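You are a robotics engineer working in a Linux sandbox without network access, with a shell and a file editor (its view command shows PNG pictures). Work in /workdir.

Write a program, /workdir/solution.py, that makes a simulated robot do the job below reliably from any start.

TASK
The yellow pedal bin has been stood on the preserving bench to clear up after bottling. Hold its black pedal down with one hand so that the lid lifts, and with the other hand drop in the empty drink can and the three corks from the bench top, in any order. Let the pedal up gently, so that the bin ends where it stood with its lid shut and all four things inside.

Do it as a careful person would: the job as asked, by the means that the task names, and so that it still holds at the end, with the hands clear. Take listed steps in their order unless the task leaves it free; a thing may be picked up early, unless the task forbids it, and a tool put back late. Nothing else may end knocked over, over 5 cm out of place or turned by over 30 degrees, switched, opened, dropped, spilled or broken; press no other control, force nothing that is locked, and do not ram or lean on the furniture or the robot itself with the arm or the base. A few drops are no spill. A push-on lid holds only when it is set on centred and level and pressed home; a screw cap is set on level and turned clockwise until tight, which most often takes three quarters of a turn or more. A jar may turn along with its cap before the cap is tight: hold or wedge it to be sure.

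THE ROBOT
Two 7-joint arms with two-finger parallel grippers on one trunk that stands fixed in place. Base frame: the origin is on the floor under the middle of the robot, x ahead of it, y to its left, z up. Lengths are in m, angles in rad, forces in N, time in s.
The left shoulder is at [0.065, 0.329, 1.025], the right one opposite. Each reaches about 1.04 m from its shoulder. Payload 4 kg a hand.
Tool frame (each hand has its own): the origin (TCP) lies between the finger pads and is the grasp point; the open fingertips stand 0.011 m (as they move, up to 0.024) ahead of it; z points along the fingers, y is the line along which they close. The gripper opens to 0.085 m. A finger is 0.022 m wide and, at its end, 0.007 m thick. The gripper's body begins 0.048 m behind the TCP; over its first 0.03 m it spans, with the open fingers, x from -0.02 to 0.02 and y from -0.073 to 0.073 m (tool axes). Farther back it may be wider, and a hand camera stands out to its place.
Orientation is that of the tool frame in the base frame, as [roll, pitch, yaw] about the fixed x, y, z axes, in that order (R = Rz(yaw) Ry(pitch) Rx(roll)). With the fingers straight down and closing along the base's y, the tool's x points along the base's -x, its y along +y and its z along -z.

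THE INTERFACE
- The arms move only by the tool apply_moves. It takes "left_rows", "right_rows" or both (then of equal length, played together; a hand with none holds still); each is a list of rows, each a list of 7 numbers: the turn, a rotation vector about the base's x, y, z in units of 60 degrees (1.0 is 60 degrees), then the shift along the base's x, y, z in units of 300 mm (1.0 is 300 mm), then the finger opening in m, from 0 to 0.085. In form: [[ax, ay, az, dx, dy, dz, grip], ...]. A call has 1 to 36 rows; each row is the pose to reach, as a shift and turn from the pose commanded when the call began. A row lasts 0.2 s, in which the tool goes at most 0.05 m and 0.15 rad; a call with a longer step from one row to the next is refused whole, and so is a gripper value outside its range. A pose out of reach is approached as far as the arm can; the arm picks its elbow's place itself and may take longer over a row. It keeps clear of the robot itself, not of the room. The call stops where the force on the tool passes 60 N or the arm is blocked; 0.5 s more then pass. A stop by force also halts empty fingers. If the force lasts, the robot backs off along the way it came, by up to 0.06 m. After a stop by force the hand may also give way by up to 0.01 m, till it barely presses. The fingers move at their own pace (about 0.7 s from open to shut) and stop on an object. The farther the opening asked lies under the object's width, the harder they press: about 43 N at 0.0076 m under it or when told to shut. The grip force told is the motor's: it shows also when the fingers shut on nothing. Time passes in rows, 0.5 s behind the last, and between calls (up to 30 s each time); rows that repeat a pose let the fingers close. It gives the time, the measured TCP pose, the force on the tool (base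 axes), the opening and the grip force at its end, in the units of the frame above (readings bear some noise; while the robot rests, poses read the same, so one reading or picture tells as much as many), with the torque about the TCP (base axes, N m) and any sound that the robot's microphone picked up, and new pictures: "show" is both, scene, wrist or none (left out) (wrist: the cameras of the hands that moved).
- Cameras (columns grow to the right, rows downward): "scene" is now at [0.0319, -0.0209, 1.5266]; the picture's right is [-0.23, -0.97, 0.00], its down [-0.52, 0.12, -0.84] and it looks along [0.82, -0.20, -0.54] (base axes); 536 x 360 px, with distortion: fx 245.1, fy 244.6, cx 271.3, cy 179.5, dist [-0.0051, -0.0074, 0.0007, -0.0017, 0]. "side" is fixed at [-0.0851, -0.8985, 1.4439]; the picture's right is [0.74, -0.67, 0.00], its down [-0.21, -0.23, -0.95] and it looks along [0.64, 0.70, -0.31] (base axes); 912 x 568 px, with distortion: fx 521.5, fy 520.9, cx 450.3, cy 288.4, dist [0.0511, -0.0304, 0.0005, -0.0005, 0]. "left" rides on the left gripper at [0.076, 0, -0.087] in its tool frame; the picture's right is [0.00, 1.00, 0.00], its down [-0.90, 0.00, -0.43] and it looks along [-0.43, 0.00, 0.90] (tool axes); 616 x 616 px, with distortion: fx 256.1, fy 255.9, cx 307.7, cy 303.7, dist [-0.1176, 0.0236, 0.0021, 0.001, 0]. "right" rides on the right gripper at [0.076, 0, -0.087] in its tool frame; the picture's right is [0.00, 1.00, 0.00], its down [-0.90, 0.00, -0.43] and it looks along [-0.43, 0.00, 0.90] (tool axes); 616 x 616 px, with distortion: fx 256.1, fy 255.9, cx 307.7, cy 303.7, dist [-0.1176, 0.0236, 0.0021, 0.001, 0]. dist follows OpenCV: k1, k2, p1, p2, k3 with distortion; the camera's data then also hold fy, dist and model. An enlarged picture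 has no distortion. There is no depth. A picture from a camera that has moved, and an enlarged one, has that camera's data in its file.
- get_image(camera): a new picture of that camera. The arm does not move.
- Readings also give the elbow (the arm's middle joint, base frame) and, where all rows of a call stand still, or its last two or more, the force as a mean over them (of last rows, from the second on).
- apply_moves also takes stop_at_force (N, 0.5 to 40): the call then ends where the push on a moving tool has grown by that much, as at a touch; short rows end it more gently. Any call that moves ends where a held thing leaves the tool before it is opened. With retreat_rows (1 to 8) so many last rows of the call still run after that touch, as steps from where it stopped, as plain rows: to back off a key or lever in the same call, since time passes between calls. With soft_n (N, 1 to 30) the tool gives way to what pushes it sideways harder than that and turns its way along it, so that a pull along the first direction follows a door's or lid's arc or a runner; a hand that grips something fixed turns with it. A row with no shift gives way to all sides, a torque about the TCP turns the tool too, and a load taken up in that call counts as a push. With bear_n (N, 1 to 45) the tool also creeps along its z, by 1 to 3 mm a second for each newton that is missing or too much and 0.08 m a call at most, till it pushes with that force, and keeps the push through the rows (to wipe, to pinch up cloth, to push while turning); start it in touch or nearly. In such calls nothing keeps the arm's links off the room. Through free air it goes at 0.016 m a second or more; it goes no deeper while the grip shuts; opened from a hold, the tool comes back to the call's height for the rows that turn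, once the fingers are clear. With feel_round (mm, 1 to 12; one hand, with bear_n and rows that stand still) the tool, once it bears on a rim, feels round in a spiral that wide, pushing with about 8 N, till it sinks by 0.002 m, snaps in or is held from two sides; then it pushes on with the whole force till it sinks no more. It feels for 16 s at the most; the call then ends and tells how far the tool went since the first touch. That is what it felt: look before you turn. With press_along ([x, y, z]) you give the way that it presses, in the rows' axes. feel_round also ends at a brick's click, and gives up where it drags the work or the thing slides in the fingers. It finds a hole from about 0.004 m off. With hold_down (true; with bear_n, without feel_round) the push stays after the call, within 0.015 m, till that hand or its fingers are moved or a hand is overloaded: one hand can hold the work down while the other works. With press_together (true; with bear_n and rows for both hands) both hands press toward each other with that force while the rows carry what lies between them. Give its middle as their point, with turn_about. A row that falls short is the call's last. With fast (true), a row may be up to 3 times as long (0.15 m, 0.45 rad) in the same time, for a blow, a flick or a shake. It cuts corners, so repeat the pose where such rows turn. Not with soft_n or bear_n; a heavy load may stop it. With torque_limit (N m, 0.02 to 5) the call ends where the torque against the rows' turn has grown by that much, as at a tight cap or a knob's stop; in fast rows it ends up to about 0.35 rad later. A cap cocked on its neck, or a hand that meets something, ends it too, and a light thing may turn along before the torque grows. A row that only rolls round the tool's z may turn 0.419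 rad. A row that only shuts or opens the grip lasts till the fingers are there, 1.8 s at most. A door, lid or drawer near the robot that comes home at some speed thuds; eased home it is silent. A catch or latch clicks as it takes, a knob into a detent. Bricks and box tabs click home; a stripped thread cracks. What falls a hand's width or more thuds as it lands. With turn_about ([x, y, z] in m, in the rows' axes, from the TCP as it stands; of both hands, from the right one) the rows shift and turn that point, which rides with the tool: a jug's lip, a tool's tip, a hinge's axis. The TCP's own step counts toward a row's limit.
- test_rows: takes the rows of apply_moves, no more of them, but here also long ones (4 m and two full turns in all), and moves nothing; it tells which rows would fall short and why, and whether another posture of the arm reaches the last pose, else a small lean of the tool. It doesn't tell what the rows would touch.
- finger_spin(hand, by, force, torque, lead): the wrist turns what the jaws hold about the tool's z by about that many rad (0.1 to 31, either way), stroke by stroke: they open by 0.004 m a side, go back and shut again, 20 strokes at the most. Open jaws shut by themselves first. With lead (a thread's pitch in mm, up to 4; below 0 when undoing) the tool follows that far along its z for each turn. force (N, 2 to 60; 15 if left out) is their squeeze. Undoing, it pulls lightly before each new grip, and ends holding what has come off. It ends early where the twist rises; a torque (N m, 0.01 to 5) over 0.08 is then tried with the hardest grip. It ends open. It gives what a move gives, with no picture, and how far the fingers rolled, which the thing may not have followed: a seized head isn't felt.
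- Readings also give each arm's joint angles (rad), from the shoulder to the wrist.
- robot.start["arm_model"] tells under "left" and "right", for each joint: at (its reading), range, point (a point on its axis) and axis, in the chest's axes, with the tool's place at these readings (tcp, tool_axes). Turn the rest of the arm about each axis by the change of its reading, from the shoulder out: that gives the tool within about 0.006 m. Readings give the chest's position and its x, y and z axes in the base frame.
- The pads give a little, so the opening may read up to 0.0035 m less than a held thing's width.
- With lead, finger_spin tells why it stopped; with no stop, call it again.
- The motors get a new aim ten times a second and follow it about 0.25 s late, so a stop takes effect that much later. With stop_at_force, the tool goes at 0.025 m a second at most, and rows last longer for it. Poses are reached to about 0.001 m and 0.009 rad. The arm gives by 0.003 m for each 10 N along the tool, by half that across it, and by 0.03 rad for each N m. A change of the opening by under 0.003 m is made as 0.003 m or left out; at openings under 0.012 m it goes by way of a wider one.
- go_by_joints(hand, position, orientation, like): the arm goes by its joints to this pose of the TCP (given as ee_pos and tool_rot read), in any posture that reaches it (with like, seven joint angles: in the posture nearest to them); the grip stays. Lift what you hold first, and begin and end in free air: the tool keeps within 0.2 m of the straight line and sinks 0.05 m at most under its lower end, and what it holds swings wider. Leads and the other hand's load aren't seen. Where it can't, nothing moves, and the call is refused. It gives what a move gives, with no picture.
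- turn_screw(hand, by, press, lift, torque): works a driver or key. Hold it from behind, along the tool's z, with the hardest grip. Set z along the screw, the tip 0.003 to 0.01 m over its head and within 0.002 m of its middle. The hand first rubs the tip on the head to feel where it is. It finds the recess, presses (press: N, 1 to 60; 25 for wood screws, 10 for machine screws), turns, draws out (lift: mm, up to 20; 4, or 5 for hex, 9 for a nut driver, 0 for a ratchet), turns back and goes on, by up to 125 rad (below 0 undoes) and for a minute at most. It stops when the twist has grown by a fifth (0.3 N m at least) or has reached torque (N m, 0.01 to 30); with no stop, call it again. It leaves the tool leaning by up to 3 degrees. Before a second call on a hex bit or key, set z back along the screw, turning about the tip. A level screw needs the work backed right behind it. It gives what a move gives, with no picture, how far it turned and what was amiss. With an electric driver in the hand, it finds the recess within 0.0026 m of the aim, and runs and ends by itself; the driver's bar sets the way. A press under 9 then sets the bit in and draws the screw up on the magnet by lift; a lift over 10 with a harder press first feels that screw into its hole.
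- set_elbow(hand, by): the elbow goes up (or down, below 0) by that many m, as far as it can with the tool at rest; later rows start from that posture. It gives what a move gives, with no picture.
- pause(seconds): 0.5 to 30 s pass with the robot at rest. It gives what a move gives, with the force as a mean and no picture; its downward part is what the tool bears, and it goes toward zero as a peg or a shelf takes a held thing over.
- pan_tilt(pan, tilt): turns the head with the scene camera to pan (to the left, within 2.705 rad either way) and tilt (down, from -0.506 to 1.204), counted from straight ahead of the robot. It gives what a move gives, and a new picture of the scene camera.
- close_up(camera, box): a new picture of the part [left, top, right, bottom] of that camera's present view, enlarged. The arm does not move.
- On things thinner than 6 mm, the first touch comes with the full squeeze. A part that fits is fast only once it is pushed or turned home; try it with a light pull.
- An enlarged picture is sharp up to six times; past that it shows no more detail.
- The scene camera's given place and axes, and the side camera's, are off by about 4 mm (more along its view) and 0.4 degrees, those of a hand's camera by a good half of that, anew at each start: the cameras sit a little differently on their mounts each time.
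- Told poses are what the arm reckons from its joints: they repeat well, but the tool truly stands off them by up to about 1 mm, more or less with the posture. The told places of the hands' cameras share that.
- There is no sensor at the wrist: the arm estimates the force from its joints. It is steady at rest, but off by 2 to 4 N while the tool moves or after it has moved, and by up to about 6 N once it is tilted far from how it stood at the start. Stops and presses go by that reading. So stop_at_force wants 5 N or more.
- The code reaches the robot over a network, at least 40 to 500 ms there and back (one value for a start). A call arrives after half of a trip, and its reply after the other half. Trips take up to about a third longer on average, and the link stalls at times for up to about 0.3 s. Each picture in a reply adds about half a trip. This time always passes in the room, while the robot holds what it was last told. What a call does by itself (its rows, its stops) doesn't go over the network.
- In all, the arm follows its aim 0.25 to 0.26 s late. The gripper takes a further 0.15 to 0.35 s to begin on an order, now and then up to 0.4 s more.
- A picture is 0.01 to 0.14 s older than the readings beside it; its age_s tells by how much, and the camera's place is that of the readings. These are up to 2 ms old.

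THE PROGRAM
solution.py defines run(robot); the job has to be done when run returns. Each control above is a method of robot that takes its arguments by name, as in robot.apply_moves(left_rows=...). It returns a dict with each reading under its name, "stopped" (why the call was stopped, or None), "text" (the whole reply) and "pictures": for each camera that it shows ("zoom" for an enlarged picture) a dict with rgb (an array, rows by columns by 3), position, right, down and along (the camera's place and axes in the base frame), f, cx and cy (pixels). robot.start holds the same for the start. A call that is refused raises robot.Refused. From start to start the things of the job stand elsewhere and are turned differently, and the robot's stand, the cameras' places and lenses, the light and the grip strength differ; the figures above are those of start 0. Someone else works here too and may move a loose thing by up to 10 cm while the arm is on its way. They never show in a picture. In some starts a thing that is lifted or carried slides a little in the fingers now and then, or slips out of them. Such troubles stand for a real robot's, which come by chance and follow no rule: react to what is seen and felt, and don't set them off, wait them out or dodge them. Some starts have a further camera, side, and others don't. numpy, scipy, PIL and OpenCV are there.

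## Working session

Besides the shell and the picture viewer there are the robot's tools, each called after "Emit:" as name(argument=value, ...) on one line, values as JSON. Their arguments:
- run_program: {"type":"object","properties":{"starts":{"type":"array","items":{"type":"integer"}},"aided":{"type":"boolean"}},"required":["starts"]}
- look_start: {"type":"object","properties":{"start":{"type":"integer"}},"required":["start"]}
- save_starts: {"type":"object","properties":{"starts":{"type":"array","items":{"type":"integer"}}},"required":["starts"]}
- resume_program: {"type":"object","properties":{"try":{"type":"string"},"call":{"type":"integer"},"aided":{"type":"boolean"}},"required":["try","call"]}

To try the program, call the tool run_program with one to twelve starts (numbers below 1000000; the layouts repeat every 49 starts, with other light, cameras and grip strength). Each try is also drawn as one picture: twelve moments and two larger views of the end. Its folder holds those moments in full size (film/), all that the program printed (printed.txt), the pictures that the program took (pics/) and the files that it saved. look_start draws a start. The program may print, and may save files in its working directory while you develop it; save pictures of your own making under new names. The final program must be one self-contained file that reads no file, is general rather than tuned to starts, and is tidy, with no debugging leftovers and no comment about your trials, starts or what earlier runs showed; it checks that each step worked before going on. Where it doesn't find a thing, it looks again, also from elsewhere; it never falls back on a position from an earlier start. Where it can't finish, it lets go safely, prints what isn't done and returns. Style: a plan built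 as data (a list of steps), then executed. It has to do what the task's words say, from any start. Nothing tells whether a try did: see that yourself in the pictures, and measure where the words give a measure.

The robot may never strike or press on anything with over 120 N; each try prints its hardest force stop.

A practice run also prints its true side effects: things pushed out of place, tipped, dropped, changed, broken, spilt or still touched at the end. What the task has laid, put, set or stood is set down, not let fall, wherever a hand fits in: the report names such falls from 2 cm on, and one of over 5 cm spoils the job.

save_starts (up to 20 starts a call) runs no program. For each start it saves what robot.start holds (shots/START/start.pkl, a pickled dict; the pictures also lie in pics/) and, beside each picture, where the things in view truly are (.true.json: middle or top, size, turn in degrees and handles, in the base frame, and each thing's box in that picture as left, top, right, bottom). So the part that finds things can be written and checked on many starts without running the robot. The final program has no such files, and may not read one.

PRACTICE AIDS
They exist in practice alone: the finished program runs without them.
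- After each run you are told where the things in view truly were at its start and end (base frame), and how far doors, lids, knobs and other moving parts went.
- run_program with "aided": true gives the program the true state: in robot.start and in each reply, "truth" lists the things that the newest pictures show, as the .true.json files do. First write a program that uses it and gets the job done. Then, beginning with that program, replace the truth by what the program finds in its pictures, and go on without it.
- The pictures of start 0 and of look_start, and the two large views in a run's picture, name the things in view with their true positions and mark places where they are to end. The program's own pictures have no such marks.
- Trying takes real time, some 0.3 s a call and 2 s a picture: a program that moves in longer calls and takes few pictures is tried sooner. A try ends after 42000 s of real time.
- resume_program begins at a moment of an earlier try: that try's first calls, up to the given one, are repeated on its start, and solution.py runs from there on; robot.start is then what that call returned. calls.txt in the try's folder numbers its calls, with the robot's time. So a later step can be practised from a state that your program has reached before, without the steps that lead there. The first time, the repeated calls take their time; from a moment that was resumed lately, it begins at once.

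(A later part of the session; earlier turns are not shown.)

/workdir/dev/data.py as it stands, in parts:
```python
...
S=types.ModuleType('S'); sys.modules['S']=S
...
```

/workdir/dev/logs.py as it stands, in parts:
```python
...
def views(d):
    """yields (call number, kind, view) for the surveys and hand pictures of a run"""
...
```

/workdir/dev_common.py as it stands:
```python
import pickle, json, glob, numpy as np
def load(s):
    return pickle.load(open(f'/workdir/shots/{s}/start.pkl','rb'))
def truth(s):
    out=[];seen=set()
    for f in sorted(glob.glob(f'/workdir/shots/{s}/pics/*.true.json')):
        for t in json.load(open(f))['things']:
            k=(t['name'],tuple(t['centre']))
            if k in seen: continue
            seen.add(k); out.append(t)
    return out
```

Emit:
run_program(starts=[43,36,33,4,1,42,47,34], aided=true)

```text
start 43: the program ran to its end; ended at 607 s after 279 calls; force stops 0; side effects: none; picture: runs/021_start43/film.png
truly, at the start (base frame, m): empty lemonade can middle [0.544, -0.387, 0.917], turned 24.0 degrees; yellow recycling bin middle [0.937, -0.138, 1.032], turned 21.0 degrees; cork middle [0.54, -0.028, 0.881], turned 171.0 degrees; cork middle [0.588, 0.116, 0.881], turned 24.0 degrees; cork middle [0.805, 0.096, 0.881], turned -21.0 degrees; vinegar cruet middle [0.6, 0.197, 0.902], turned -90.0 degrees; lettuce middle [0.6, 0.6, 0.906], turned -90.0 degrees
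truly, at the end (base frame, m): empty lemonade can middle [0.895, -0.114, 0.941], turned 164.0 degrees; yellow recycling bin middle [0.935, -0.132, 1.032], turned 23.0 degrees; cork middle [1.014, -0.186, 0.896], turned 126.0 degrees; cork middle [0.872, -0.201, 0.896], turned -19.0 degrees; cork middle [0.976, -0.211, 0.896], turned 25.0 degrees; lettuce middle [0.6, 0.6, 0.906], turned -90.0 degrees
truly, parts that move: vinegar crock tap turns from 0 (shut) to 90 (open) degrees: 0 at the start, 0 to 0 on the way, 0 at the end; yellow recycling bin lid turns from 0 (shut) to 94 (open) degrees: -0 at the start, -0 to 68.2 on the way, -0 at the end; yellow recycling bin pedal turns from 0 (shut) to 6 (open) degrees: -0 at the start, -0 to 6.5 on the way, -0 at the end; can crusher lever turns from 0 (shut) to 85 (open) degrees: 85 at the start, 85 to 85 on the way, 85 at the end; empty preserving jar lid turns from 0 (shut) to 115 (open) degrees: -0 at the start, -0 to -0 on the way, -0 at the end; jar of mirabelles clip turns from 0 (shut) to 110 (open) degrees: -0 at the start, -0 to -0 on the way, -0 at the end; jar of cherries clip turns from 0 (shut) to 110 (open) degrees: -0 at the start, -0 to -0 on the way, -0 at the end
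Done.
real 1775 cpu 16 calls 279

start 36: the program ran to its end; ended at 568 s after 280 calls; force stops 0; side effects: none; picture: runs/021_start36/film.png
truly, at the start (base frame, m): empty lemonade can middle [0.546, -0.125, 0.917], turned 65.0 degrees; yellow recycling bin middle [0.945, -0.188, 1.032], turned 1.0 degrees; cork middle [0.608, 0.021, 0.881], turned 77.0 degrees; cork middle [0.574, 0.462, 0.881], turned 43.0 degrees; cork middle [0.771, 0.209, 0.881], turned 48.0 degrees; vinegar cruet middle [0.6, 0.388, 0.902], turned -90.0 degrees; lettuce middle [0.6, 0.55, 0.906], turned -90.0 degrees; vinegar crock tap middle [0.815, 0.33, 1.043], turned to 0.0 degrees (shut 0.0, open 90.0)
truly, at the end (base frame, m): empty lemonade can middle [0.892, -0.166, 0.917], turned -52.0 degrees; yellow recycling bin middle [0.946, -0.184, 1.032], turned 2.0 degrees; cork middle [1.01, -0.199, 0.896], turned -65.0 degrees; cork middle [0.925, -0.211, 0.896], turned 136.0 degrees; cork middle [0.904, -0.247, 0.896], turned 66.0 degrees; lettuce middle [0.606, 0.555, 0.906], turned -90.0 degrees; vinegar cruet middle [0.6, 0.388, 0.902], turned -90.0 degrees
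truly, parts that move: vinegar crock tap turns from 0 (shut) to 90 (open) degrees: 0 at the start, 0 to 0 on the way, 0 at the end; yellow recycling bin lid turns from 0 (shut) to 94 (open) degrees: -0 at the start, -0 to 67.9 on the way, -0 at the end; yellow recycling bin pedal turns from 0 (shut) to 6 (open) degrees: -0 at the start, -0 to 6.5 on the way, -0 at the end; can crusher lever turns from 0 (shut) to 85 (open) degrees: 85 at the start, 85 to 85 on the way, 85 at the end; jar of mirabelles clip turns from 0 (shut) to 110 (open) degrees: -0 at the start, -0 to -0 on the way, -0 at the end; jar of ratatouille clip turns from 0 (shut) to 110 (open) degrees: -0 at the start, -0 to -0 on the way, -0 at the end; jar of stewed apple clip turns from 0 (shut) to 110 (open) degrees: -0 at the start, -0 to -0 on the way, -0 at the end; empty preserving jar lid turns from 0 (shut) to 115 (open) degrees: -0 at the start, -0 to -0 on the way, -0 at the end
Done.
real 1768 cpu 23 calls 280

start 33: the program ran to its end; ended at 867 s after 376 calls; force stops 0; side effects: none; picture: runs/021_start33/film.png
truly, at the start (base frame, m): empty lemonade can middle [0.622, -0.365, 0.917], turned -44.0 degrees; yellow recycling bin middle [0.922, -0.196, 1.032], turned 120.0 degrees; cork middle [0.662, -0.224, 0.881], turned -116.0 degrees; cork middle [0.549, -0.019, 0.881], turned 150.0 degrees; cork middle [0.697, 0.025, 0.881], turned 37.0 degrees; lettuce middle [0.6, 0.55, 0.906], turned -90.0 degrees; vinegar cruet middle [0.6, 0.122, 0.902], turned -90.0 degrees
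truly, at the end (base frame, m): empty lemonade can middle [0.894, -0.176, 0.917], turned -160.0 degrees; yellow recycling bin middle [0.921, -0.189, 1.032], turned 121.0 degrees; cork middle [0.967, -0.233, 0.896], turned 30.0 degrees; cork middle [0.922, -0.125, 0.896], turned 34.0 degrees; cork middle [0.935, -0.09, 0.896], turned 76.0 degrees; lettuce middle [0.6, 0.55, 0.906], turned -90.0 degrees
truly, parts that move: vinegar crock tap turns from 0 (shut) to 90 (open) degrees: 0 at the start, 0 to 0 on the way, 0 at the end; yellow recycling bin pedal turns from 0 (shut) to 6 (open) degrees: -0 at the start, -0 to 6.5 on the way, -0 at the end; yellow recycling bin lid turns from 0 (shut) to 94 (open) degrees: -0 at the start, -0 to 68.2 on the way, -0 at the end; can crusher lever turns from 0 (shut) to 85 (open) degrees: 85 at the start, 85 to 85 on the way, 85 at the end; empty preserving jar lid turns from 0 (shut) to 115 (open) degrees: -0 at the start, -0 to -0 on the way, -0 at the end; jar of mirabelles clip turns from 0 (shut) to 110 (open) degrees: -0 at the start, -0 to -0 on the way, -0 at the end; jar of ratatouille clip turns from 0 (shut) to 110 (open) degrees: -0 at the start, -0 to -0 on the way, -0 at the end; jar of mirabelles lid turns from 0 (shut) to 115 (open) degrees: -0 at the start, -0 to -0 on the way, -0 at the end
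a cork has slipped out of the fingers
a cork is left for later: the right hand could not be lined up with a cork
solution.py:1398: UserWarning: Gimbal lock detected. Setting third angle to zero since it is not possible to uniquely determine all angles.
  if not self.checked(side, body.hop(side, start)):
Done.
real 2515 cpu 22 calls 376

start 4: the program ran to its end; ended at 543 s after 269 calls; force stops 0; side effects: none; picture: runs/021_start4/film.png
truly, at the start (base frame, m): empty lemonade can middle [0.551, -0.09, 0.917], turned 137.0 degrees; yellow recycling bin middle [0.86, 0.155, 1.032], turned 80.0 degrees; cork middle [0.614, 0.35, 0.881], turned -9.0 degrees; cork middle [0.589, 0.507, 0.881], turned 153.0 degrees; cork middle [0.528, 0.008, 0.881], turned -66.0 degrees; vinegar cruet middle [0.55, 0.38, 0.902], turned -90.0 degrees; vinegar crock tap middle [0.765, 0.43, 1.043], turned to 0.0 degrees (shut 0.0, open 90.0); lettuce middle [0.55, 0.65, 0.906], turned -90.0 degrees
truly, at the end (base frame, m): empty lemonade can middle [0.804, 0.131, 0.917], turned 46.0 degrees; yellow recycling bin middle [0.859, 0.153, 1.032], turned 83.0 degrees; cork middle [0.934, 0.182, 0.896], turned -5.0 degrees; cork middle [0.873, 0.068, 0.905], turned -118.0 degrees; cork middle [0.952, 0.119, 0.896], turned -29.0 degrees
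truly, parts that move: vinegar crock tap turns from 0 (shut) to 90 (open) degrees: 0 at the start, 0 to 0 on the way, 0 at the end; yellow recycling bin lid turns from 0 (shut) to 94 (open) degrees: -0 at the start, -0 to 68.2 on the way, -0 at the end; empty preserving jar lid turns from 0 (shut) to 115 (open) degrees: -0 at the start, -0 to -0 on the way, -0 at the end; yellow recycling bin pedal turns from 0 (shut) to 6 (open) degrees: -0 at the start, -0 to 6.5 on the way, -0 at the end; can crusher lever turns from 0 (shut) to 85 (open) degrees: 85 at the start, 85 to 85 on the way, 85 at the end; jar of mirabelles clip turns from 0 (shut) to 110 (open) degrees: -0 at the start, -0 to -0 on the way, -0 at the end; jar of cherries clip turns from 0 (shut) to 110 (open) degrees: -0 at the start, -0 to -0 on the way, -0 at the end; jar of mirabelles lid turns from 0 (shut) to 115 (open) degrees: -0 at the start, -0 to -0 on the way, -0 at the end
Done.
real 1615 cpu 17 calls 269

start 1: the program ran to its end; ended at 593 s after 320 calls; force stops 0; side effects: none; picture: runs/021_start1/film.png
truly, at the start (base frame, m): empty lemonade can middle [0.573, 0.117, 0.917], turned 63.0 degrees; yellow recycling bin middle [0.536, 0.41, 1.032], turned 151.0 degrees; cork middle [0.252, 0.437, 0.881], turned 78.0 degrees; cork middle [0.187, 0.464, 0.881], turned -49.0 degrees; cork middle [0.524, 0.674, 0.881], turned -138.0 degrees; yellow recycling bin lid middle [0.536, 0.411, 1.223], turned to -0.0 degrees (shut 0.0, open 94.0); yellow recycling bin pedal middle [0.608, 0.542, 0.899], turned to -0.0 degrees (shut 0.0, open 6.0)
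truly, at the end (base frame, m): empty lemonade can middle [0.603, 0.373, 0.917], turned 149.0 degrees; yellow recycling bin middle [0.55, 0.415, 1.032], turned 155.0 degrees; cork middle [0.489, 0.483, 0.896], turned 24.0 degrees; cork middle [0.449, 0.43, 0.896], turned -9.0 degrees; cork middle [0.573, 0.461, 0.896], turned 160.0 degrees; vinegar cruet middle [0.165, 0.612, 0.902], turned -45.0 degrees; vinegar crock tap middle [0.272, 0.81, 1.043], turned to 0.0 degrees (shut 0.0, open 90.0); lettuce middle [-0.035, 0.813, 0.906], turned -45.0 degrees; vinegar crock middle [0.332, 0.869, 1.014], turned -45.0 degrees
truly, parts that move: yellow recycling bin lid turns from 0 (shut) to 94 (open) degrees: -0 at the start, -0 to 68.2 on the way, -0 at the end; yellow recycling bin pedal turns from 0 (shut) to 6 (open) degrees: -0 at the start, -0 to 6.5 on the way, -0 at the end; vinegar crock tap turns from 0 (shut) to 90 (open) degrees: 0 at the start, 0 to 0 on the way, 0 at the end; can crusher lever turns from 0 (shut) to 85 (open) degrees: 85 at the start, 85 to 85 on the way, 85 at the end; jar of mirabelles clip turns from 0 (shut) to 110 (open) degrees: -0 at the start, -0 to -0 on the way, -0 at the end; jar of ratatouille clip turns from 0 (shut) to 110 (open) degrees: -0 at the start, -0 to -0 on the way, -0 at the end
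Done.
real 1741 cpu 30 calls 320

start 42: the program ran to its end; ended at 619 s after 302 calls; force stops 0; side effects: none; picture: runs/021_start42/film.png
truly, at the start (base frame, m): empty lemonade can middle [0.483, -0.357, 0.917], turned -1.0 degrees; yellow recycling bin middle [0.916, -0.078, 1.032], turned 34.0 degrees; cork middle [0.512, 0.094, 0.881], turned -58.0 degrees; cork middle [0.588, 0.153, 0.881], turned 129.0 degrees; cork middle [0.484, 0.011, 0.881], turned -104.0 degrees; vinegar cruet middle [0.55, 0.214, 0.902], turned -90.0 degrees; lettuce middle [0.55, 0.6, 0.906], turned -90.0 degrees; vinegar crock tap middle [0.765, 0.38, 1.043], turned to 0.0 degrees (shut 0.0, open 90.0)
truly, at the end (base frame, m): empty lemonade can middle [0.953, -0.113, 0.917], turned 15.0 degrees; yellow recycling bin middle [0.916, -0.08, 1.032], turned 35.0 degrees; cork middle [0.856, -0.024, 0.896], turned 133.0 degrees; cork middle [0.818, -0.077, 0.896], turned -166.0 degrees; cork middle [0.882, -0.163, 0.896], turned -155.0 degrees; lettuce middle [0.55, 0.6, 0.906], turned -90.0 degrees
truly, parts that move: vinegar crock tap turns from 0 (shut) to 90 (open) degrees: 0 at the start, 0 to 0 on the way, 0 at the end; empty preserving jar lid turns from 0 (shut) to 115 (open) degrees: -0 at the start, -0 to -0 on the way, -0 at the end; yellow recycling bin lid turns from 0 (shut) to 94 (open) degrees: -0 at the start, -0 to 57.1 on the way, -0 at the end; yellow recycling bin pedal turns from 0 (shut) to 6 (open) degrees: -0 at the start, -0 to 5.4 on the way, -0 at the end; can crusher lever turns from 0 (shut) to 85 (open) degrees: 85 at the start, 85 to 85 on the way, 85 at the end; jar of mirabelles clip turns from 0 (shut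) to 110 (open) degrees: -0 at the start, -0 to -0 on the way, -0 at the end; jar of cherries clip turns from 0 (shut) to 110 (open) degrees: -0 at the start, -0 to -0 on the way, -0 at the end; jar of ratatouille clip turns from 0 (shut) to 110 (open) degrees: -0 at the start, -0 to -0 on the way, -0 at the end
solution.py:1398: UserWarning: Gimbal lock detected. Setting third angle to zero since it is not possible to uniquely determine all angles.
  if not self.checked(side, body.hop(side, start)):
a can has slipped out of the fingers
Done.
real 1843 cpu 18 calls 302

start 47: the program ran to its end; ended at 554 s after 258 calls; force stops 0; side effects: none; picture: runs/021_start47/film.png
truly, at the start (base frame, m): empty lemonade can middle [0.611, -0.253, 0.917], turned 95.0 degrees; yellow recycling bin middle [0.887, -0.098, 1.032], turned 44.0 degrees; cork middle [0.58, 0.055, 0.881], turned -172.0 degrees; cork middle [0.499, 0.226, 0.881], turned 68.0 degrees; cork middle [0.584, 0.261, 0.881], turned -77.0 degrees; vinegar cruet middle [0.506, 0.41, 0.902], turned -90.0 degrees; vinegar crock tap middle [0.765, 0.43, 1.043], turned to 0.0 degrees (shut 0.0, open 90.0); lettuce middle [0.55, 0.65, 0.906], turned -90.0 degrees
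truly, at the end (base frame, m): empty lemonade can middle [0.939, -0.125, 0.917], turned 136.0 degrees; yellow recycling bin middle [0.883, -0.097, 1.032], turned 46.0 degrees; cork middle [0.782, -0.103, 0.896], turned -179.0 degrees; cork middle [0.815, -0.11, 0.896], turned 159.0 degrees; cork middle [0.926, -0.189, 0.896], turned -65.0 degrees; vinegar cruet middle [0.506, 0.41, 0.902], turned -90.0 degrees; lettuce middle [0.55, 0.65, 0.906], turned -90.0 degrees
truly, parts that move: vinegar crock tap turns from 0 (shut) to 90 (open) degrees: 0 at the start, 0 to 0 on the way, 0 at the end; yellow recycling bin lid turns from 0 (shut) to 94 (open) degrees: -0 at the start, -0 to 68.2 on the way, -0 at the end; can crusher lever turns from 0 (shut) to 85 (open) degrees: 85 at the start, 85 to 85 on the way, 85 at the end; yellow recycling bin pedal turns from 0 (shut) to 6 (open) degrees: -0 at the start, -0 to 6.5 on the way, -0 at the end; empty preserving jar lid turns from 0 (shut) to 115 (open) degrees: -0 at the start, -0 to -0 on the way, -0 at the end; jar of mirabelles clip turns from 0 (shut) to 110 (open) degrees: -0 at the start, -0 to -0 on the way, -0 at the end; jar of ratatouille clip turns from 0 (shut) to 110 (open) degrees: -0 at the start, -0 to -0 on the way, -0 at the end; jar of mirabelles lid turns from 0 (shut) to 115 (open) degrees: -0 at the start, -0 to -0 on the way, -0 at the end
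Done.
real 1609 cpu 16 calls 258

start 34: the program ran to its end; ended at 740 s after 311 calls; force stops 0; side effects: none; picture: runs/021_start34/film.png
truly, at the start (base frame, m): empty lemonade can middle [0.545, -0.543, 0.917], turned -59.0 degrees; yellow recycling bin middle [0.842, -0.105, 1.032], turned 28.0 degrees; cork middle [0.521, 0.084, 0.881], turned 3.0 degrees; cork middle [0.496, 0.011, 0.881], turned -12.0 degrees; cork middle [0.643, -0.024, 0.881], turned -120.0 degrees; vinegar cruet middle [0.55, 0.22, 0.902], turned -90.0 degrees; vinegar crock tap middle [0.765, 0.43, 1.043], turned to 0.0 degrees (shut 0.0, open 90.0); lettuce middle [0.55, 0.65, 0.906], turned -90.0 degrees
truly, at the end (base frame, m): empty lemonade can middle [0.87, -0.057, 0.917], turned 110.0 degrees; yellow recycling bin middle [0.842, -0.102, 1.032], turned 30.0 degrees; cork middle [0.866, -0.003, 0.896], turned -104.0 degrees; cork middle [0.894, -0.167, 0.896], turned 39.0 degrees; cork middle [0.865, -0.192, 0.896], turned -64.0 degrees; lettuce middle [0.55, 0.65, 0.906], turned -90.0 degrees
truly, parts that move: vinegar crock tap turns from 0 (shut) to 90 (open) degrees: 0 at the start, 0 to 0 on the way, 0 at the end; yellow recycling bin lid turns from 0 (shut) to 94 (open) degrees: -0 at the start, -0 to 68.2 on the way, -0 at the end; yellow recycling bin pedal turns from 0 (shut) to 6 (open) degrees: -0 at the start, -0 to 6.5 on the way, -0 at the end; can crusher lever turns from 0 (shut) to 85 (open) degrees: 85 at the start, 85 to 85 on the way, 85 at the end; jar of mirabelles clip turns from 0 (shut) to 110 (open) degrees: -0 at the start, -0 to -0 on the way, -0 at the end; jar of mirabelles lid turns from 0 (shut)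 to 115 (open) degrees: -0 at the start, -0 to -0 on the way, -0 at the end; jar of ratatouille clip turns from 0 (shut) to 110 (open) degrees: -0 at the start, -0 to -0 on the way, -0 at the end; jar of stewed apple clip turns from 0 (shut) to 110 (open) degrees: -0 at the start, -0 to -0 on the way, -0 at the end
a cork has slipped out of the fingers
Done.
real 2202 cpu 24 calls 311
```

```bash
cd /workdir; for s in 42 33 34; do echo "=== $s"; cut -c1-230 runs/021_start$s/trace.txt | grep -v '^ease\|^squeeze\|^arc' | sed 's/Thing(kind=//g; s/array//g'; done
```

```text
=== 42
step get_ready [] 0.0
step survey [] 17.3
crock [0.893 0.388] 0.2794236707803304
cruet [0.554 0.218] 0.8938973785476525
crock [0.896 0.387] 0.31369328209307784
Approach(turn=np.float64(-60.0), pedal_hand='right', cost=np.float64(7.516979328081902), moves=[], things=['cork', xy=([0.489, 0.015]), lying=None, rough=True), 'cork', xy=([0.515, 0.099]), lying=No
step turn_bin [np.float64(-60.0)] 31.7
stroke -35 [[95.39, 0.96, -32.11, 26.0, -90.0], [-84.61, 0.96, 37.89, 26.0, 0.0]] turned -30.6 off [ 0.016 -0.009]
stroke -25 [[94.69, 0.96, -40.31, 26.0, -90.0], [-85.31, 0.96, 29.69, 14.0, 0.0]] turned -49.2 off [ 0.006 -0.005]
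stroke -13 [[89.86, 0.96, -40.14, 26.0, -90.0], [-90.14, 0.96, 37.36, 14.0, 0.0]] turned -66.1 off [ 0.004 -0.002]
stroke 8 [[75.04, 0.96, -39.96, 26.0, -90.0], [-104.96, 0.96, 37.54, 14.0, 0.0]] turned -57.6 off [-0.005  0.001]
step press_pedal ['right'] 166.4
press 0.9347 0.8968557521937308 [-0.8 -1.2 -2.5]
press 0.93 0.8968557521937308 [-1.1 -2.3 -0.7]
press 0.9278 0.8968557521937308 [0.2 0.2 0.3]
press 0.9277 0.8968557521937308 [-2.   0.   5.4]
press 0.9276 0.8968557521937308 [-4.  -0.5 10. ]
press 0.9247 0.8968557521937308 [-6.1 -1.7 12.8]
press 0.9187 0.8968557521937308 [-5.9 -2.1 12.2]
press 0.9116 0.8968557521937308 [-6.6 -3.4 10.6]
   [ 102 apply_moves 191.1 None ['heard: click'] ]
press 0.9071 0.8968557521937308 [-6.2 -3.8 12.1]
press 0.907 0.8968557521937308 [-9.  -4.6 17.6]
step drop_in ['left', 'cork', xy=([0.489, 0.015]), lying=None, rough=True)] 193.4
head error [-0.004 -0.003]
head error [ 0.002 -0.001]
   [ 138 apply_moves 266.1 None ['heard: thud'] ]
step drop_in ['left', 'cork', xy=([0.521, 0.062]), lying=None, rough=False)] 268.1
   [ 156 apply_moves 308.9 None ['heard: thud'] ]
step drop_in ['left', 'can', xy=([ 0.487, -0.361]), lying=None, rough=True)] 310.8
head error [-0.004  0.004]
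   [ 168 apply_moves 339.2 stopped in row 4 (left hand): the held thing left the tool; the commanded pose is now the measured one [] ]
again 0.0014999999999999458 3.8
again 0.0045999999999999375 7.3
again 0.0025999999999999357 8.7
again -0.0006000000000000449 9.9
again -0.0010000000000000009 11.3
   [ 199 apply_moves 400.1 None ['heard: thud'] ]
step drop_in ['left', 'cork', xy=([0.589, 0.153]), lying=None, rough=False)] 401.9
   [ 219 apply_moves 442.8 None ['heard: thud, thud'] ]
step put_back [] 444.8
step park [] 444.8
step ease_pedal_up [] 454.2
step park [] 507.2
step check_lid_shut [] 516.0
step survey [] 517.2
cruet [0.547 0.218] 0.901346412768098
Approach(turn=0.0, pedal_hand='', cost=10.0, moves=[], things=[])
step turn_back [] 518.5
stroke 40 [[60.49, 0.96, -32.01, 26.0, -90.0], [-119.51, 0.96, 37.99, 26.0, 0.0]] turned -18.2 off [-0.005  0.   ]
stroke 20 [[65.13, 0.96, -39.87, 26.0, -90.0], [-114.87, 0.96, 37.63, 14.0, 0.0]] turned -0.3 off [0.001 0.001]
step park [] 618.9
=== 33
step get_ready [] 0.0
step survey [] 24.4
crock [0.931 0.34 ] 0.28303970528261424
cruet [0.596 0.128] 0.8736427668383405
crock [0.931 0.339] 0.2829899332084698
Approach(turn=np.float64(60.0), pedal_hand='left', cost=np.float64(6.064518955087004), moves=[], things=['cork', xy=([ 0.545, -0.014]), lying=None, rough=True), 'cork', xy=([0.692, 0.032]), lying=No
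step turn_bin [np.float64(60.0)] 45.7
stroke 35 [[63.46, 1.0, -39.04, 14.0, -90.0], [-116.54, 1.0, 15.96, 14.0, 90.0]] turned 31.1 off [0.005 0.005]
stroke 31 [[63.67, 1.0, -38.83, 14.0, -90.0], [-116.33, 1.0, 16.17, 14.0, 90.0]] turned 60.7 off [0.011 0.005]
stroke -3 [[88.73, 0.96, -38.77, 26.0, -90.0], [-91.27, 0.96, 16.23, 26.0, 90.0]] turned 58.4 off [0.002 0.005]
step press_pedal ['left'] 172.4
press 0.9317 0.894 [-1.2  0.2 -0.2]
press 0.9273 0.894 [-0.6  0.8  0. ]
press 0.9253 0.894 [-1.1  1.3  3.2]
press 0.9251 0.894 [-3.3  1.9  7.1]
press 0.925 0.894 [-5.3  2.5 10.7]
press 0.9248 0.894 [-7.4  3.7 14.4]
press 0.9209 0.894 [-9.   4.2 15.3]
press 0.9143 0.894 [-7.7  4.6 13.5]
   [ 90 apply_moves 203.2 None ['heard: click'] ]
press 0.9073 0.894 [-5.9  2.8 12.2]
press 0.8969 0.894 [-4.5  0.8  8.6]
press 0.8968 0.894 [-7.9  2.5 12.6]
step drop_in ['right', 'cork', xy=([ 0.545, -0.014]), lying=None, rough=True)] 207.3
head error [ 0.003 -0.007]
   [ 113 go_by_joints 255.7 stopped (right hand): the held thing left the tool; the commanded pose is now the measured one ['heard: thud'] ]
again 0.0004999999999999449 2.0
again 0.0011999999999999789 5.7
head error [-0.001  0.002]
again -9.999999999998899e-05 6.5
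step drop_in ['right', 'cork', xy=([0.697, 0.023]), lying=None, rough=False)] 291.3
   [ 156 apply_moves 336.6 None ['heard: thud'] ]
step drop_in ['right', 'cork', xy=([ 0.662, -0.223]), lying=None, rough=False)] 338.7
   [ 175 apply_moves 382.8 None ['heard: thud'] ]
step drop_in ['right', 'can', xy=([ 0.627, -0.367]), lying=None, rough=True)] 384.9
head error [-0.005  0.002]
   [ 194 apply_moves 421.2 None ['heard: thud'] ]
step put_back [] 423.2
step park [] 423.2
step ease_pedal_up [] 436.3
step park [] 512.1
step check_lid_shut [] 525.1
step survey [] 526.4
cruet [0.593 0.125] 0.8633033605246041
Approach(turn=np.float64(0.0), pedal_hand='left', cost=np.float64(3.5924734140012626), moves=[('left', 'cork', xy=([ 0.582, -0.086]), lying=None, rough=True), ([ 0.646, -0.067]))], things=['cork', x
step move_over ['left', 'cork', xy=([ 0.582, -0.086]), lying=None, rough=True), ([ 0.646, -0.067])] 528.0
step press_pedal ['left'] 567.8
press 0.9322 0.894 [-0.2  1.4 -0.3]
press 0.927 0.894 [-0.1  1.2 -0.1]
press 0.9253 0.894 [-1.   2.1  3.4]
press 0.9252 0.894 [-2.9  2.6  7.2]
press 0.9251 0.894 [-4.8  3.4 10.8]
press 0.9249 0.894 [-6.6  4.2 14.4]
press 0.9219 0.894 [-6.8  3.3 14.3]
press 0.9153 0.894 [-8.   3.5 14.2]
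   [ 264 apply_moves 592.9 None ['heard: click'] ]
press 0.9074 0.894 [-6.5  3.  12.2]
press 0.8984 0.894 [-3.6  2.2  8.7]
press 0.8969 0.894 [-6.5  4.4 12.7]
step drop_in ['right', 'cork', xy=([ 0.648, -0.075]), lying=np.float64(8.137005398395232), rough=False)] 597.1
   [ 284 apply_moves 634.0 None ['heard: thud'] ]
step put_back [] 636.2
step park [] 636.2
step ease_pedal_up [] 649.5
step park [] 727.2
step check_lid_shut [] 738.9
step survey [] 740.2
cruet [0.592 0.125] 0.8496353695597935
Approach(turn=0.0, pedal_hand='', cost=10.0, moves=[], things=[])
step turn_back [] 741.8
stroke -30 [[93.7, 1.0, -38.8, 14.0, -90.0], [-86.3, 1.0, 16.2, 14.0, 90.0]] turned 23.7 off [-0.005  0.002]
stroke -26 [[93.38, 1.0, -39.12, 14.0, -90.0], [-86.62, 1.0, 23.38, 14.0, 90.0]] turned -7.4 off [0.001 0.002]
stroke 9 [[78.45, 0.96, -39.05, 26.0, -90.0], [-101.55, 0.96, 23.45, 26.0, 90.0]] turned 3.8 off [0.    0.001]
step park [] 866.6
=== 34
step get_ready [] 0.0
step survey [] 24.9
crock [0.888 0.434] 0.3298764564163398
cruet [0.551 0.22 ] 0.8488465297485482
Approach(turn=np.float64(135.0), pedal_hand='left', cost=np.float64(7.373210282927435), moves=[], things=['cork', xy=([0.496, 0.01 ]), lying=None, rough=True), 'cork', xy=([0.52 , 0.084]), lying=Non
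step turn_bin [np.float64(135.0)] 27.1
stroke 45 [[47.8, 1.0, -49.7, 14.0, -90.0], [-132.2, 1.0, 27.8, 14.0, 90.0]] turned 31.3 off [0.034 0.004]
stroke 45 [[48.64, 1.0, -41.36, 14.0, -90.0], [-131.36, 1.0, 21.14, 14.0, 90.0]] turned 74.4 off [0.013 0.001]
stroke 45 [[48.33, 1.0, -49.17, 14.0, -90.0], [-131.67, 1.0, 28.33, 14.0, 90.0]] turned 115.3 off [0.024 0.003]
stroke 22 [[63.48, 0.96, -49.02, 26.0, -90.0], [-116.52, 0.96, 28.48, 26.0, 90.0]] turned 135.5 off [ 0.013 -0.002]
stroke -3 [[83.1, 0.96, -56.9, 26.0, -90.0], [-96.9, 0.96, 35.6, 26.0, 90.0]] turned 135.4 off [ 0.001 -0.001]
step press_pedal ['left'] 223.0
press 0.9352 0.8968557521937308 [1.6 0.2 2.9]
press 0.9301 0.8968557521937308 [ 2.3 -0.3  3.3]
press 0.9267 0.8968557521937308 [ 2.9 -0.6  4.6]
press 0.9266 0.8968557521937308 [1.3 0.4 8.6]
press 0.9265 0.8968557521937308 [-0.7  0.7 12.8]
press 0.9256 0.8968557521937308 [-2.3  1.1 15.8]
press 0.9201 0.8968557521937308 [-2.   1.9 15.7]
press 0.9133 0.8968557521937308 [-4.   0.9 14.1]
   [ 110 apply_moves 252.3 None ['heard: click'] ]
press 0.9061 0.8968557521937308 [-0.4  1.3 13.3]
press 0.8979 0.8968557521937308 [-0.8  0.1 10.6]
press 0.8978 0.8968557521937308 [-3.3  1.1 14.6]
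step drop_in ['right', 'cork', xy=([0.496, 0.01 ]), lying=None, rough=True)] 257.0
head error [0.001 0.004]
   [ 138 apply_moves 317.4 None ['heard: thud'] ]
step drop_in ['right', 'cork', xy=([0.521, 0.087]), lying=None, rough=False)] 319.6
   [ 149 go_by_joints 342.2 stopped (right hand): the held thing left the tool; the commanded pose is now the measured one [] ]
again 0.0009000000000000119 3.4
again 0.0007999999999999119 6.4
   [ 170 apply_moves 384.7 None ['heard: thud'] ]
step drop_in ['right', 'cork', xy=([ 0.644, -0.021]), lying=None, rough=False)] 387.0
   [ 189 apply_moves 430.4 None ['heard: thud'] ]
step drop_in ['right', 'can', xy=([ 0.55 , -0.548]), lying=None, rough=True)] 432.6
head error [-0.004  0.004]
   [ 210 apply_moves 478.5 None ['heard: thud'] ]
step put_back [] 480.8
step park [] 480.8
step ease_pedal_up [] 495.0
step park [] 571.5
step check_lid_shut [] 580.9
step survey [] 582.4
cruet [0.548 0.227] 0.846381873771313
Approach(turn=0.0, pedal_hand='', cost=10.0, moves=[], things=[])
step turn_back [] 584.2
stroke -45 [[98.62, 0.96, -48.88, 26.0, -90.0], [-81.38, 0.96, 21.12, 26.0, 90.0]] turned 81.9 off [-0.003  0.002]
stroke -45 [[98.24, 0.96, -49.26, 26.0, -90.0], [-81.76, 0.96, 28.24, 26.0, 90.0]] turned 32.7 off [-0.005  0.004]
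stroke -35 [[98.38, 0.96, -56.62, 26.0, -90.0], [-81.62, 0.96, 28.38, 26.0, 90.0]] turned -5.1 off [-0.004  0.002]
stroke 7 [[68.23, 0.96, -56.77, 26.0, -90.0], [-111.77, 0.96, 43.23, 26.0, 90.0]] turned 1.3 off [0.002 0.002]
step park [] 740.0
```

```bash
cd /workdir; for s in 43 36 4 1 47; do echo "=== $s"; cut -c1-200 runs/021_start$s/trace.txt | grep -v '^ease\|^squeeze\|^arc\|^press' | sed 's/Thing(kind=//g; s/array//g'; done
```

```text
=== 43
step get_ready [] 0.0
step survey [] 23.7
crock [0.962 0.41 ] 0.38204404221570126
cruet [0.609 0.215] 0.9352069718309755
Approach(turn=np.float64(-60.0), pedal_hand='right', cost=np.float64(7.293552425599245), moves=[], things=['cork', xy=([ 0.546, -0.013]), lying=None, rough=True), 'cork', xy
step turn_bin [np.float64(-60.0)] 25.6
stroke -20 [[87.44, 1.0, -35.06, 14.0, -90.0], [-92.56, 1.0, 12.44, 14.0, 90.0]] turned 0.0 off [0. 0.]
stroke -30 [[91.89, 1.0, -35.61, 14.0, -90.0], [-88.11, 1.0, 19.39, 14.0, 90.0]] turned -26.0 off [ 0.009 -0.001]
stroke -30 [[96.94, 1.0, -35.56, 14.0, -90.0], [-83.06, 1.0, 11.94, 14.0, 90.0]] turned -54.4 off [0.    0.005]
stroke -8 [[82.2, 0.96, -35.3, 26.0, -90.0], [-97.8, 0.96, 27.2, 26.0, 90.0]] turned -63.2 off [0.005 0.003]
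step press_pedal ['right'] 153.5
   [ 87 apply_moves 178.5 None ['heard: click'] ]
step drop_in ['left', 'cork', xy=([ 0.546, -0.013]), lying=None, rough=True)] 182.2
head error [-0.007 -0.016]
   [ 107 apply_moves 216.1 None ['heard: thud'] ]
step drop_in ['left', 'cork', xy=([0.586, 0.116]), lying=None, rough=False)] 218.7
   [ 128 apply_moves 269.4 None ['heard: thud, thud'] ]
step drop_in ['left', 'can', xy=([ 0.542, -0.391]), lying=None, rough=True)] 272.1
head error [0.    0.005]
   [ 149 apply_moves 317.6 None ['heard: thud'] ]
step drop_in ['left', 'cork', xy=([0.804, 0.096]), lying=None, rough=False)] 320.2
   [ 170 apply_moves 362.6 None ['heard: thud'] ]
step put_back [] 364.4
step park [] 364.4
step ease_pedal_up [] 383.5
step park [] 452.3
step check_lid_shut [] 461.3
step survey [] 462.5
cruet [0.603 0.206] 0.9206459604630342
Approach(turn=0.0, pedal_hand='', cost=10.0, moves=[], things=[])
step turn_back [] 463.9
stroke 20 [[67.01, 1.0, -35.49, 14.0, -90.0], [-112.99, 1.0, 12.01, 14.0, 90.0]] turned -45.9 off [0.007 0.004]
stroke 25 [[62.18, 1.0, -35.32, 14.0, -90.0], [-117.82, 1.0, 19.68, 14.0, 90.0]] turned -23.5 off [0.01  0.003]
stroke 25 [[62.18, 1.0, -35.32, 14.0, -90.0], [-117.82, 1.0, 19.68, 14.0, 90.0]] turned -3.4 off [0.011 0.003]
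stroke 5 [[77.14, 1.0, -42.86, 14.0, -90.0], [-102.86, 1.0, 19.64, 14.0, 90.0]] turned 1.2 off [-0.002  0.004]
step park [] 606.8
=== 36
step get_ready [] 0.0
step survey [] 16.9
crock [0.95  0.337] 0.3957095104743144
cruet [0.61  0.393] 0.7357381880349343
Approach(turn=np.float64(-60.0), pedal_hand='right', cost=np.float64(7.096791061561602), moves=[], things=['can', xy=([ 0.555, -0.124]), lying=None, rough=True), 'cork', xy=
step turn_bin [np.float64(-60.0)] 18.6
stroke -15 [[88.89, 1.0, -31.11, 14.0, -90.0], [-91.11, 1.0, 8.89, 14.0, 90.0]] turned 0.0 off [0. 0.]
stroke -25 [[93.9, 1.0, -38.6, 14.0, -90.0], [-86.1, 1.0, 16.4, 14.0, 90.0]] turned -21.5 off [0.007 0.001]
stroke -20 [[89.02, 1.0, -30.98, 14.0, -90.0], [-90.98, 1.0, 16.52, 14.0, 90.0]] turned -41.1 off [ 0.006 -0.001]
stroke -20 [[88.91, 1.0, -31.09, 14.0, -90.0], [-91.09, 1.0, 16.41, 14.0, 90.0]] turned -62.3 off [ 0.005 -0.001]
step press_pedal ['right'] 149.6
   [ 89 apply_moves 172.2 None ['heard: click'] ]
step drop_in ['left', 'can', xy=([ 0.555, -0.124]), lying=None, rough=True)] 176.8
head error [-0.009 -0.   ]
   [ 110 apply_moves 211.1 None ['heard: thud'] ]
step drop_in ['left', 'cork', xy=([0.609, 0.021]), lying=None, rough=False)] 213.1
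   [ 129 apply_moves 248.2 None ['heard: thud'] ]
step drop_in ['left', 'cork', xy=([0.571, 0.466]), lying=None, rough=True)] 249.9
head error [ 0.002 -0.002]
   [ 154 apply_moves 300.9 None ['heard: thud'] ]
step drop_in ['left', 'cork', xy=([0.773, 0.21 ]), lying=None, rough=True)] 302.8
head error [-0.003  0.001]
   [ 172 apply_moves 337.9 None ['heard: thud'] ]
step put_back [] 339.8
step park [] 339.8
step ease_pedal_up [] 357.7
step park [] 424.4
step check_lid_shut [] 434.4
step survey [] 435.5
cruet [0.602 0.392] 0.7121657583157986
Approach(turn=0.0, pedal_hand='', cost=10.0, moves=[], things=[])
step turn_back [] 436.8
stroke 15 [[73.63, 1.0, -31.37, 14.0, -90.0], [-106.37, 1.0, 8.63, 14.0, 90.0]] turned -49.1 off [0.007 0.004]
stroke 25 [[69.24, 1.0, -30.76, 14.0, -90.0], [-110.76, 1.0, 9.24, 14.0, 90.0]] turned -25.4 off [0.01  0.005]
stroke 15 [[69.3, 1.0, -30.7, 14.0, -90.0], [-110.7, 1.0, 16.8, 14.0, 90.0]] turned -10.2 off [0.003 0.004]
stroke 12 [[74.15, 1.0, -38.35, 14.0, -90.0], [-105.85, 1.0, 16.65, 14.0, 90.0]] turned 1.6 off [0.001 0.004]
step park [] 568.1
=== 4
step get_ready [] 0.0
step survey [] 16.9
crock [0.89  0.438] 0.4297808446478066
cruet [0.55  0.386] 0.6381478390274722
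Approach(turn=np.float64(-60.0), pedal_hand='right', cost=np.float64(6.352557447754296), moves=[], things=['cork', xy=([0.525, 0.009]), lying=None, rough=True), 'can', xy=ar
step turn_bin [np.float64(-60.0)] 18.6
stroke -35 [[130.35, 1.04, -9.65, 38.0, -90.0], [-49.65, 1.04, 45.35, 14.0, 90.0]] turned -36.6 off [-0.     0.001]
stroke -15 [[130.2, 1.0, -17.3, 14.0, -90.0], [-49.8, 1.0, 45.2, 14.0, 90.0]] turned -52.2 off [-0.001  0.001]
stroke -10 [[125.22, 0.96, -17.28, 26.0, -90.0], [-54.78, 0.96, 45.22, 26.0, 90.0]] turned -62.2 off [0.    0.001]
step press_pedal ['right'] 135.5
   [ 90 apply_moves 163.3 None ['heard: click'] ]
step drop_in ['left', 'cork', xy=([0.525, 0.009]), lying=None, rough=True)] 166.8
head error [ 0.007 -0.   ]
   [ 110 apply_moves 199.7 None ['heard: thud'] ]
step drop_in ['left', 'can', xy=([ 0.552, -0.086]), lying=None, rough=False)] 201.7
   [ 130 apply_moves 234.8 None ['heard: thud'] ]
step drop_in ['left', 'cork', xy=([0.619, 0.355]), lying=None, rough=True)] 236.6
head error [-0.001 -0.005]
   [ 153 apply_moves 283.7 None ['heard: thud'] ]
step drop_in ['left', 'cork', xy=([0.593, 0.508]), lying=None, rough=True)] 285.5
head error [-0.     0.001]
   [ 172 apply_moves 322.9 None ['heard: thud'] ]
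step put_back [] 324.7
step park [] 324.7
step ease_pedal_up [] 337.4
step park [] 412.3
step check_lid_shut [] 421.9
step survey [] 423.0
cruet [0.556 0.383] 0.62388772217802
Approach(turn=0.0, pedal_hand='', cost=10.0, moves=[], things=[])
step turn_back [] 424.3
stroke 30 [[95.03, 1.04, -9.97, 38.0, -90.0], [-84.97, 1.04, 45.03, 14.0, 90.0]] turned -32.0 off [-0.002 -0.002]
stroke 25 [[110.01, 1.0, -17.49, 14.0, -90.0], [-69.99, 1.0, 45.01, 14.0, 90.0]] turned -8.6 off [0.    0.002]
stroke 11 [[110.26, 1.0, -17.24, 14.0, -90.0], [-69.74, 1.0, 45.26, 14.0, 90.0]] turned 2.2 off [-0.003 -0.004]
step park [] 543.0
=== 1
step get_ready [] 0.0
step survey [] 21.7
crock None 0.0
cruet [0.51 0.56] 0.08206028080366631
crock [0.359 0.907] 0.270934649982845
cruet [-0.125  0.852] 0.6554479687134916
head error [ 0.001 -0.005]
Approach(turn=np.float64(135.0), pedal_hand='right', cost=np.float64(10.276101900543383), moves=[], things=['cork', xy=([0.192, 0.464]), lying=None, rough=False), 'cork', xy
step turn_bin [np.float64(135.0)] 49.5
stroke 45 [[82.53, 1.0, -27.47, 26.0, -90.0], [-97.47, 1.0, 95.03, 26.0, 0.0]] turned 47.6 off [-0.001 -0.006]
stroke 45 [[77.06, 0.96, -27.94, 26.0, -90.0], [-102.94, 0.96, 94.56, 38.0, 0.0]] turned 93.0 off [-0.003 -0.004]
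stroke 44 [[77.25, 0.96, -27.75, 26.0, -90.0], [-102.75, 0.96, 94.75, 38.0, 0.0]] turned 141.6 off [-0.002 -0.006]
stroke -9 [[147.04, 0.96, -42.96, 26.0, -90.0], [-32.96, 0.96, 87.04, 26.0, 90.0]] turned 131.4 off [-0.002 -0.001]
step press_pedal ['right'] 187.5
   [ 125 apply_moves 218.7 None ['heard: click'] ]
step drop_in ['left', 'cork', xy=([0.192, 0.464]), lying=None, rough=False)] 222.3
   [ 145 apply_moves 258.3 None ['heard: thud'] ]
step drop_in ['left', 'cork', xy=([0.249, 0.438]), lying=None, rough=False)] 260.1
   [ 161 apply_moves 287.9 None ['heard: thud'] ]
step drop_in ['left', 'can', xy=([0.581, 0.118]), lying=None, rough=True)] 289.6
head error [-0.009 -0.004]
   [ 187 apply_moves 334.6 None ['heard: thud'] ]
step drop_in ['left', 'cork', xy=([0.515, 0.673]), lying=None, rough=True)] 336.5
head error [ 0.01  -0.002]
   [ 206 apply_moves 370.6 None ['heard: thud'] ]
step put_back [] 372.4
step park [] 372.4
step ease_pedal_up [] 380.4
step park [] 447.4
step check_lid_shut [] 463.5
step survey [] 464.6
cruet [0.762 0.739] 0.00920579650394964
Approach(turn=0.0, pedal_hand='', cost=10.0, moves=[], things=[])
step turn_back [] 465.8
stroke -45 [[137.21, 0.96, -20.29, 26.0, -90.0], [-42.79, 0.96, 87.21, 26.0, 90.0]] turned 90.3 off [ 0.026 -0.011]
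stroke -45 [[135.36, 0.96, -22.14, 26.0, -90.0], [-44.64, 0.96, 85.36, 26.0, 90.0]] turned 54.1 off [ 0.026 -0.011]
stroke -45 [[135.35, 0.96, -22.15, 26.0, -90.0], [-44.65, 0.96, 85.35, 26.0, 90.0]] turned 18.0 off [ 0.037 -0.012]
stroke -20 [[124.78, 0.96, -22.72, 26.0, -90.0], [-55.22, 0.96, 92.28, 26.0, 90.0]] turned -0.6 off [ 0.022 -0.007]
stroke 3 [[115.82, 0.96, -29.18, 26.0, -90.0], [-64.18, 0.96, 93.32, 26.0, 90.0]] turned 2.6 off [ 0.007 -0.002]
step park [] 592.5
=== 47
step get_ready [] 0.0
step survey [] 18.9
crock [0.881 0.424] 0.2771512574952218
cruet [0.506 0.405] 0.7817190410577205
crock [0.883 0.428] 0.2867402700487477
Approach(turn=np.float64(-75.0), pedal_hand='right', cost=np.float64(5.549119844426157), moves=[], things=['cork', xy=([0.496, 0.222]), lying=None, rough=True), 'cork', xy=a
step turn_bin [np.float64(-75.0)] 33.3
stroke -30 [[83.53, 1.0, -41.47, 14.0, -90.0], [-96.47, 1.0, 21.03, 14.0, 90.0]] turned -27.1 off [ 0.003 -0.006]
stroke -30 [[83.32, 1.0, -41.68, 14.0, -90.0], [-96.68, 1.0, 20.82, 14.0, 90.0]] turned -53.9 off [ 0.006 -0.007]
stroke -23 [[88.26, 0.96, -41.74, 26.0, -90.0], [-91.74, 0.96, 13.26, 26.0, 90.0]] turned -78.5 off [0. 0.]
step press_pedal ['right'] 162.1
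   [ 91 apply_moves 187.2 None ['heard: click'] ]
step drop_in ['left', 'cork', xy=([0.496, 0.222]), lying=None, rough=True)] 192.3
head error [0.002 0.004]
   [ 111 apply_moves 223.5 None ['heard: thud'] ]
step drop_in ['left', 'cork', xy=([0.581, 0.056]), lying=None, rough=False)] 225.3
   [ 129 apply_moves 262.8 None ['heard: thud'] ]
step drop_in ['left', 'cork', xy=([0.584, 0.262]), lying=None, rough=False)] 264.7
   [ 145 apply_moves 294.1 None ['heard: thud'] ]
step drop_in ['left', 'can', xy=([ 0.613, -0.252]), lying=None, rough=True)] 296.0
head error [-0.001 -0.001]
   [ 164 apply_moves 333.8 None ['heard: thud'] ]
step put_back [] 335.9
step park [] 335.9
step ease_pedal_up [] 349.6
step park [] 419.5
step check_lid_shut [] 429.2
step survey [] 430.4
cruet [0.508 0.409] 0.7595478794145523
Approach(turn=0.0, pedal_hand='', cost=10.0, moves=[], things=[])
step turn_back [] 431.8
stroke 30 [[58.64, 0.96, -41.36, 26.0, -90.0], [-121.36, 0.96, 13.64, 26.0, 90.0]] turned -43.7 off [0.006 0.002]
stroke 30 [[58.89, 0.96, -41.11, 26.0, -90.0], [-121.11, 0.96, 13.89, 26.0, 90.0]] turned -10.5 off [-0.     0.001]
stroke 12 [[68.79, 0.96, -48.71, 26.0, -90.0], [-111.21, 0.96, 21.29, 26.0, 90.0]] turned 1.6 off [-0.003  0.001]
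step park [] 553.5
```

```bash
cd /workdir/dev; cat data.py; cat > t_v1.py <<'E'
from logs import *
d=sys.argv[1]
ims=[]
for i,kind,mk in views(d):
    if kind=='survey' or kind in S.SIDES:
        v=mk(); o=v.rgb.copy(); o[~v.seen]=o[~v.seen]//2
        ims.append(cv2.resize(o,(int(o.shape[1]*700/o.shape[0]),700)))
        if len(ims)==2: break
cv2.imwrite('/workdir/view/a.png',np.hstack(ims)[...,::-1])
E
python3 t_v1.py 021_start1; grep '^ease' ../runs/021_start42/trace.txt | head -30;  grep '^ease' ../runs/021_start34/trace.txt | head -30
```

```text
import pickle,sys,glob,re,importlib.util,time
sys.path.insert(0,'/workdir')
import numpy as np, cv2
np.set_printoptions(precision=3,suppress=True,linewidth=200)
import types
S=types.ModuleType('S'); sys.modules['S']=S
exec(compile(''.join(open(f).read() for f in sorted(glob.glob('/workdir/src/p*.py'))),'all.py','exec'),S.__dict__)
S.trace=print
from dev_common import load,truth
def balls(start,rd,skip=None):
    out=[]
    for h in S.SIDES:
        b=S.Arm(start,h).balls_at(rd[h+'_joint angles'],rd[h+'_finger_gap'])
        out.append(b[:0] if h==skip else b)
    return np.concatenate(out)
def sets():
    for f in sorted(glob.glob('/workdir/runs/009_start22/saved.pkl')+glob.glob('/workdir/runs/010_*/saved.pkl'),key=lambda f:int(re.findall(r'start(\d+)',f)[0])):
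        s=int(re.findall(r'start(\d+)',f)[0]); D=pickle.load(open(f,'rb'))
        yield s,D,{'arm_model':D['model'],'chest position':[0,0,1.025]}
def view(D,st,k):
    h=k[1:] if k[1:] in S.SIDES else None
    return S.View(D[k][0],balls(st,D[k][2],h),on_hand=bool(h))
def tbin(T):
    b=[t for t in T if t['name']=='yellow recycling bin'][0]; return S.Bin(np.array(b['centre'][:2]),S.wrap(b['yaw']-90))
def head(D,st):
    return S.View(S.mosaic(D['over'][0],[D[k][0] for k in D if k[0]=='t' and k[1].isdigit()]),balls(st,D['over'][2]))
ease 0.031100000000000017 [-3.7 -2.  11.1]
ease 0.031000000000000028 [-2.8 -1.8  8.9]
ease 0.03090000000000004 [-1.6 -1.9  5.9]
ease 0.03090000000000004 [-0.1 -1.5  3. ]
ease 0.03080000000000005 [-1.5 -2.   1.4]
ease 0.030200000000000005 [-1.5 -1.9  4.7]
ease 0.027000000000000024 [-1.3 -2.5  6.8]
ease 0.02300000000000002 [-1.6 -2.3  7.8]
ease 0.019300000000000095 [-2.1 -1.6  6.8]
ease 0.015000000000000013 [-2.5 -1.6  7.5]
ease 0.011900000000000022 [-2.7 -0.8  8.3]
ease 0.008500000000000063 [-2.  -0.6  6.2]
ease 0.00770000000000004 [-0.6 -0.5  3.3]
ease 0.007600000000000051 [-1.  -0.2  0.8]
ease 0.007500000000000062 [-2.  -1.1 -0.6]
ease 0.007400000000000073 [-2.6 -1.7 -3.7]
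ease 0.0043000000000000815 [-1.5 -3.3 -3.5]
ease 0.0013000000000000789 [-2.2 -1.2 -2.7]
ease -0.0018999999999999018 [-2.  -2.4 -3.1]
ease 0.028200000000000114 [2.5 1.5 7. ]
ease 0.028100000000000014 [3.7 0.9 4.5]
ease 0.028000000000000025 [3.1 1.8 2.8]
ease 0.02750000000000008 [2.  1.7 4.6]
ease 0.02290000000000003 [0.4 3.4 6.7]
ease 0.018400000000000083 [0.4 2.6 8.6]
ease 0.01330000000000009 [-0.2  2.6  9.7]
ease 0.009100000000000108 [-0.2  2.5 10.3]
ease 0.00550000000000006 [-1.2  2.8 11.3]
ease 0.0006000000000000449 [-0.7  2.7  9.9]
ease -0.0006999999999999229 [0.5 2.4 7.3]
ease -0.0007999999999999119 [1.5 1.8 5.5]
ease -0.0007999999999999119 [2.8 0.6 2.7]
ease -0.0008999999999999009 [ 1.5 -0.2  0.2]
ease -0.0026999999999999247 [ 3.3 -0.2 -0.5]
```

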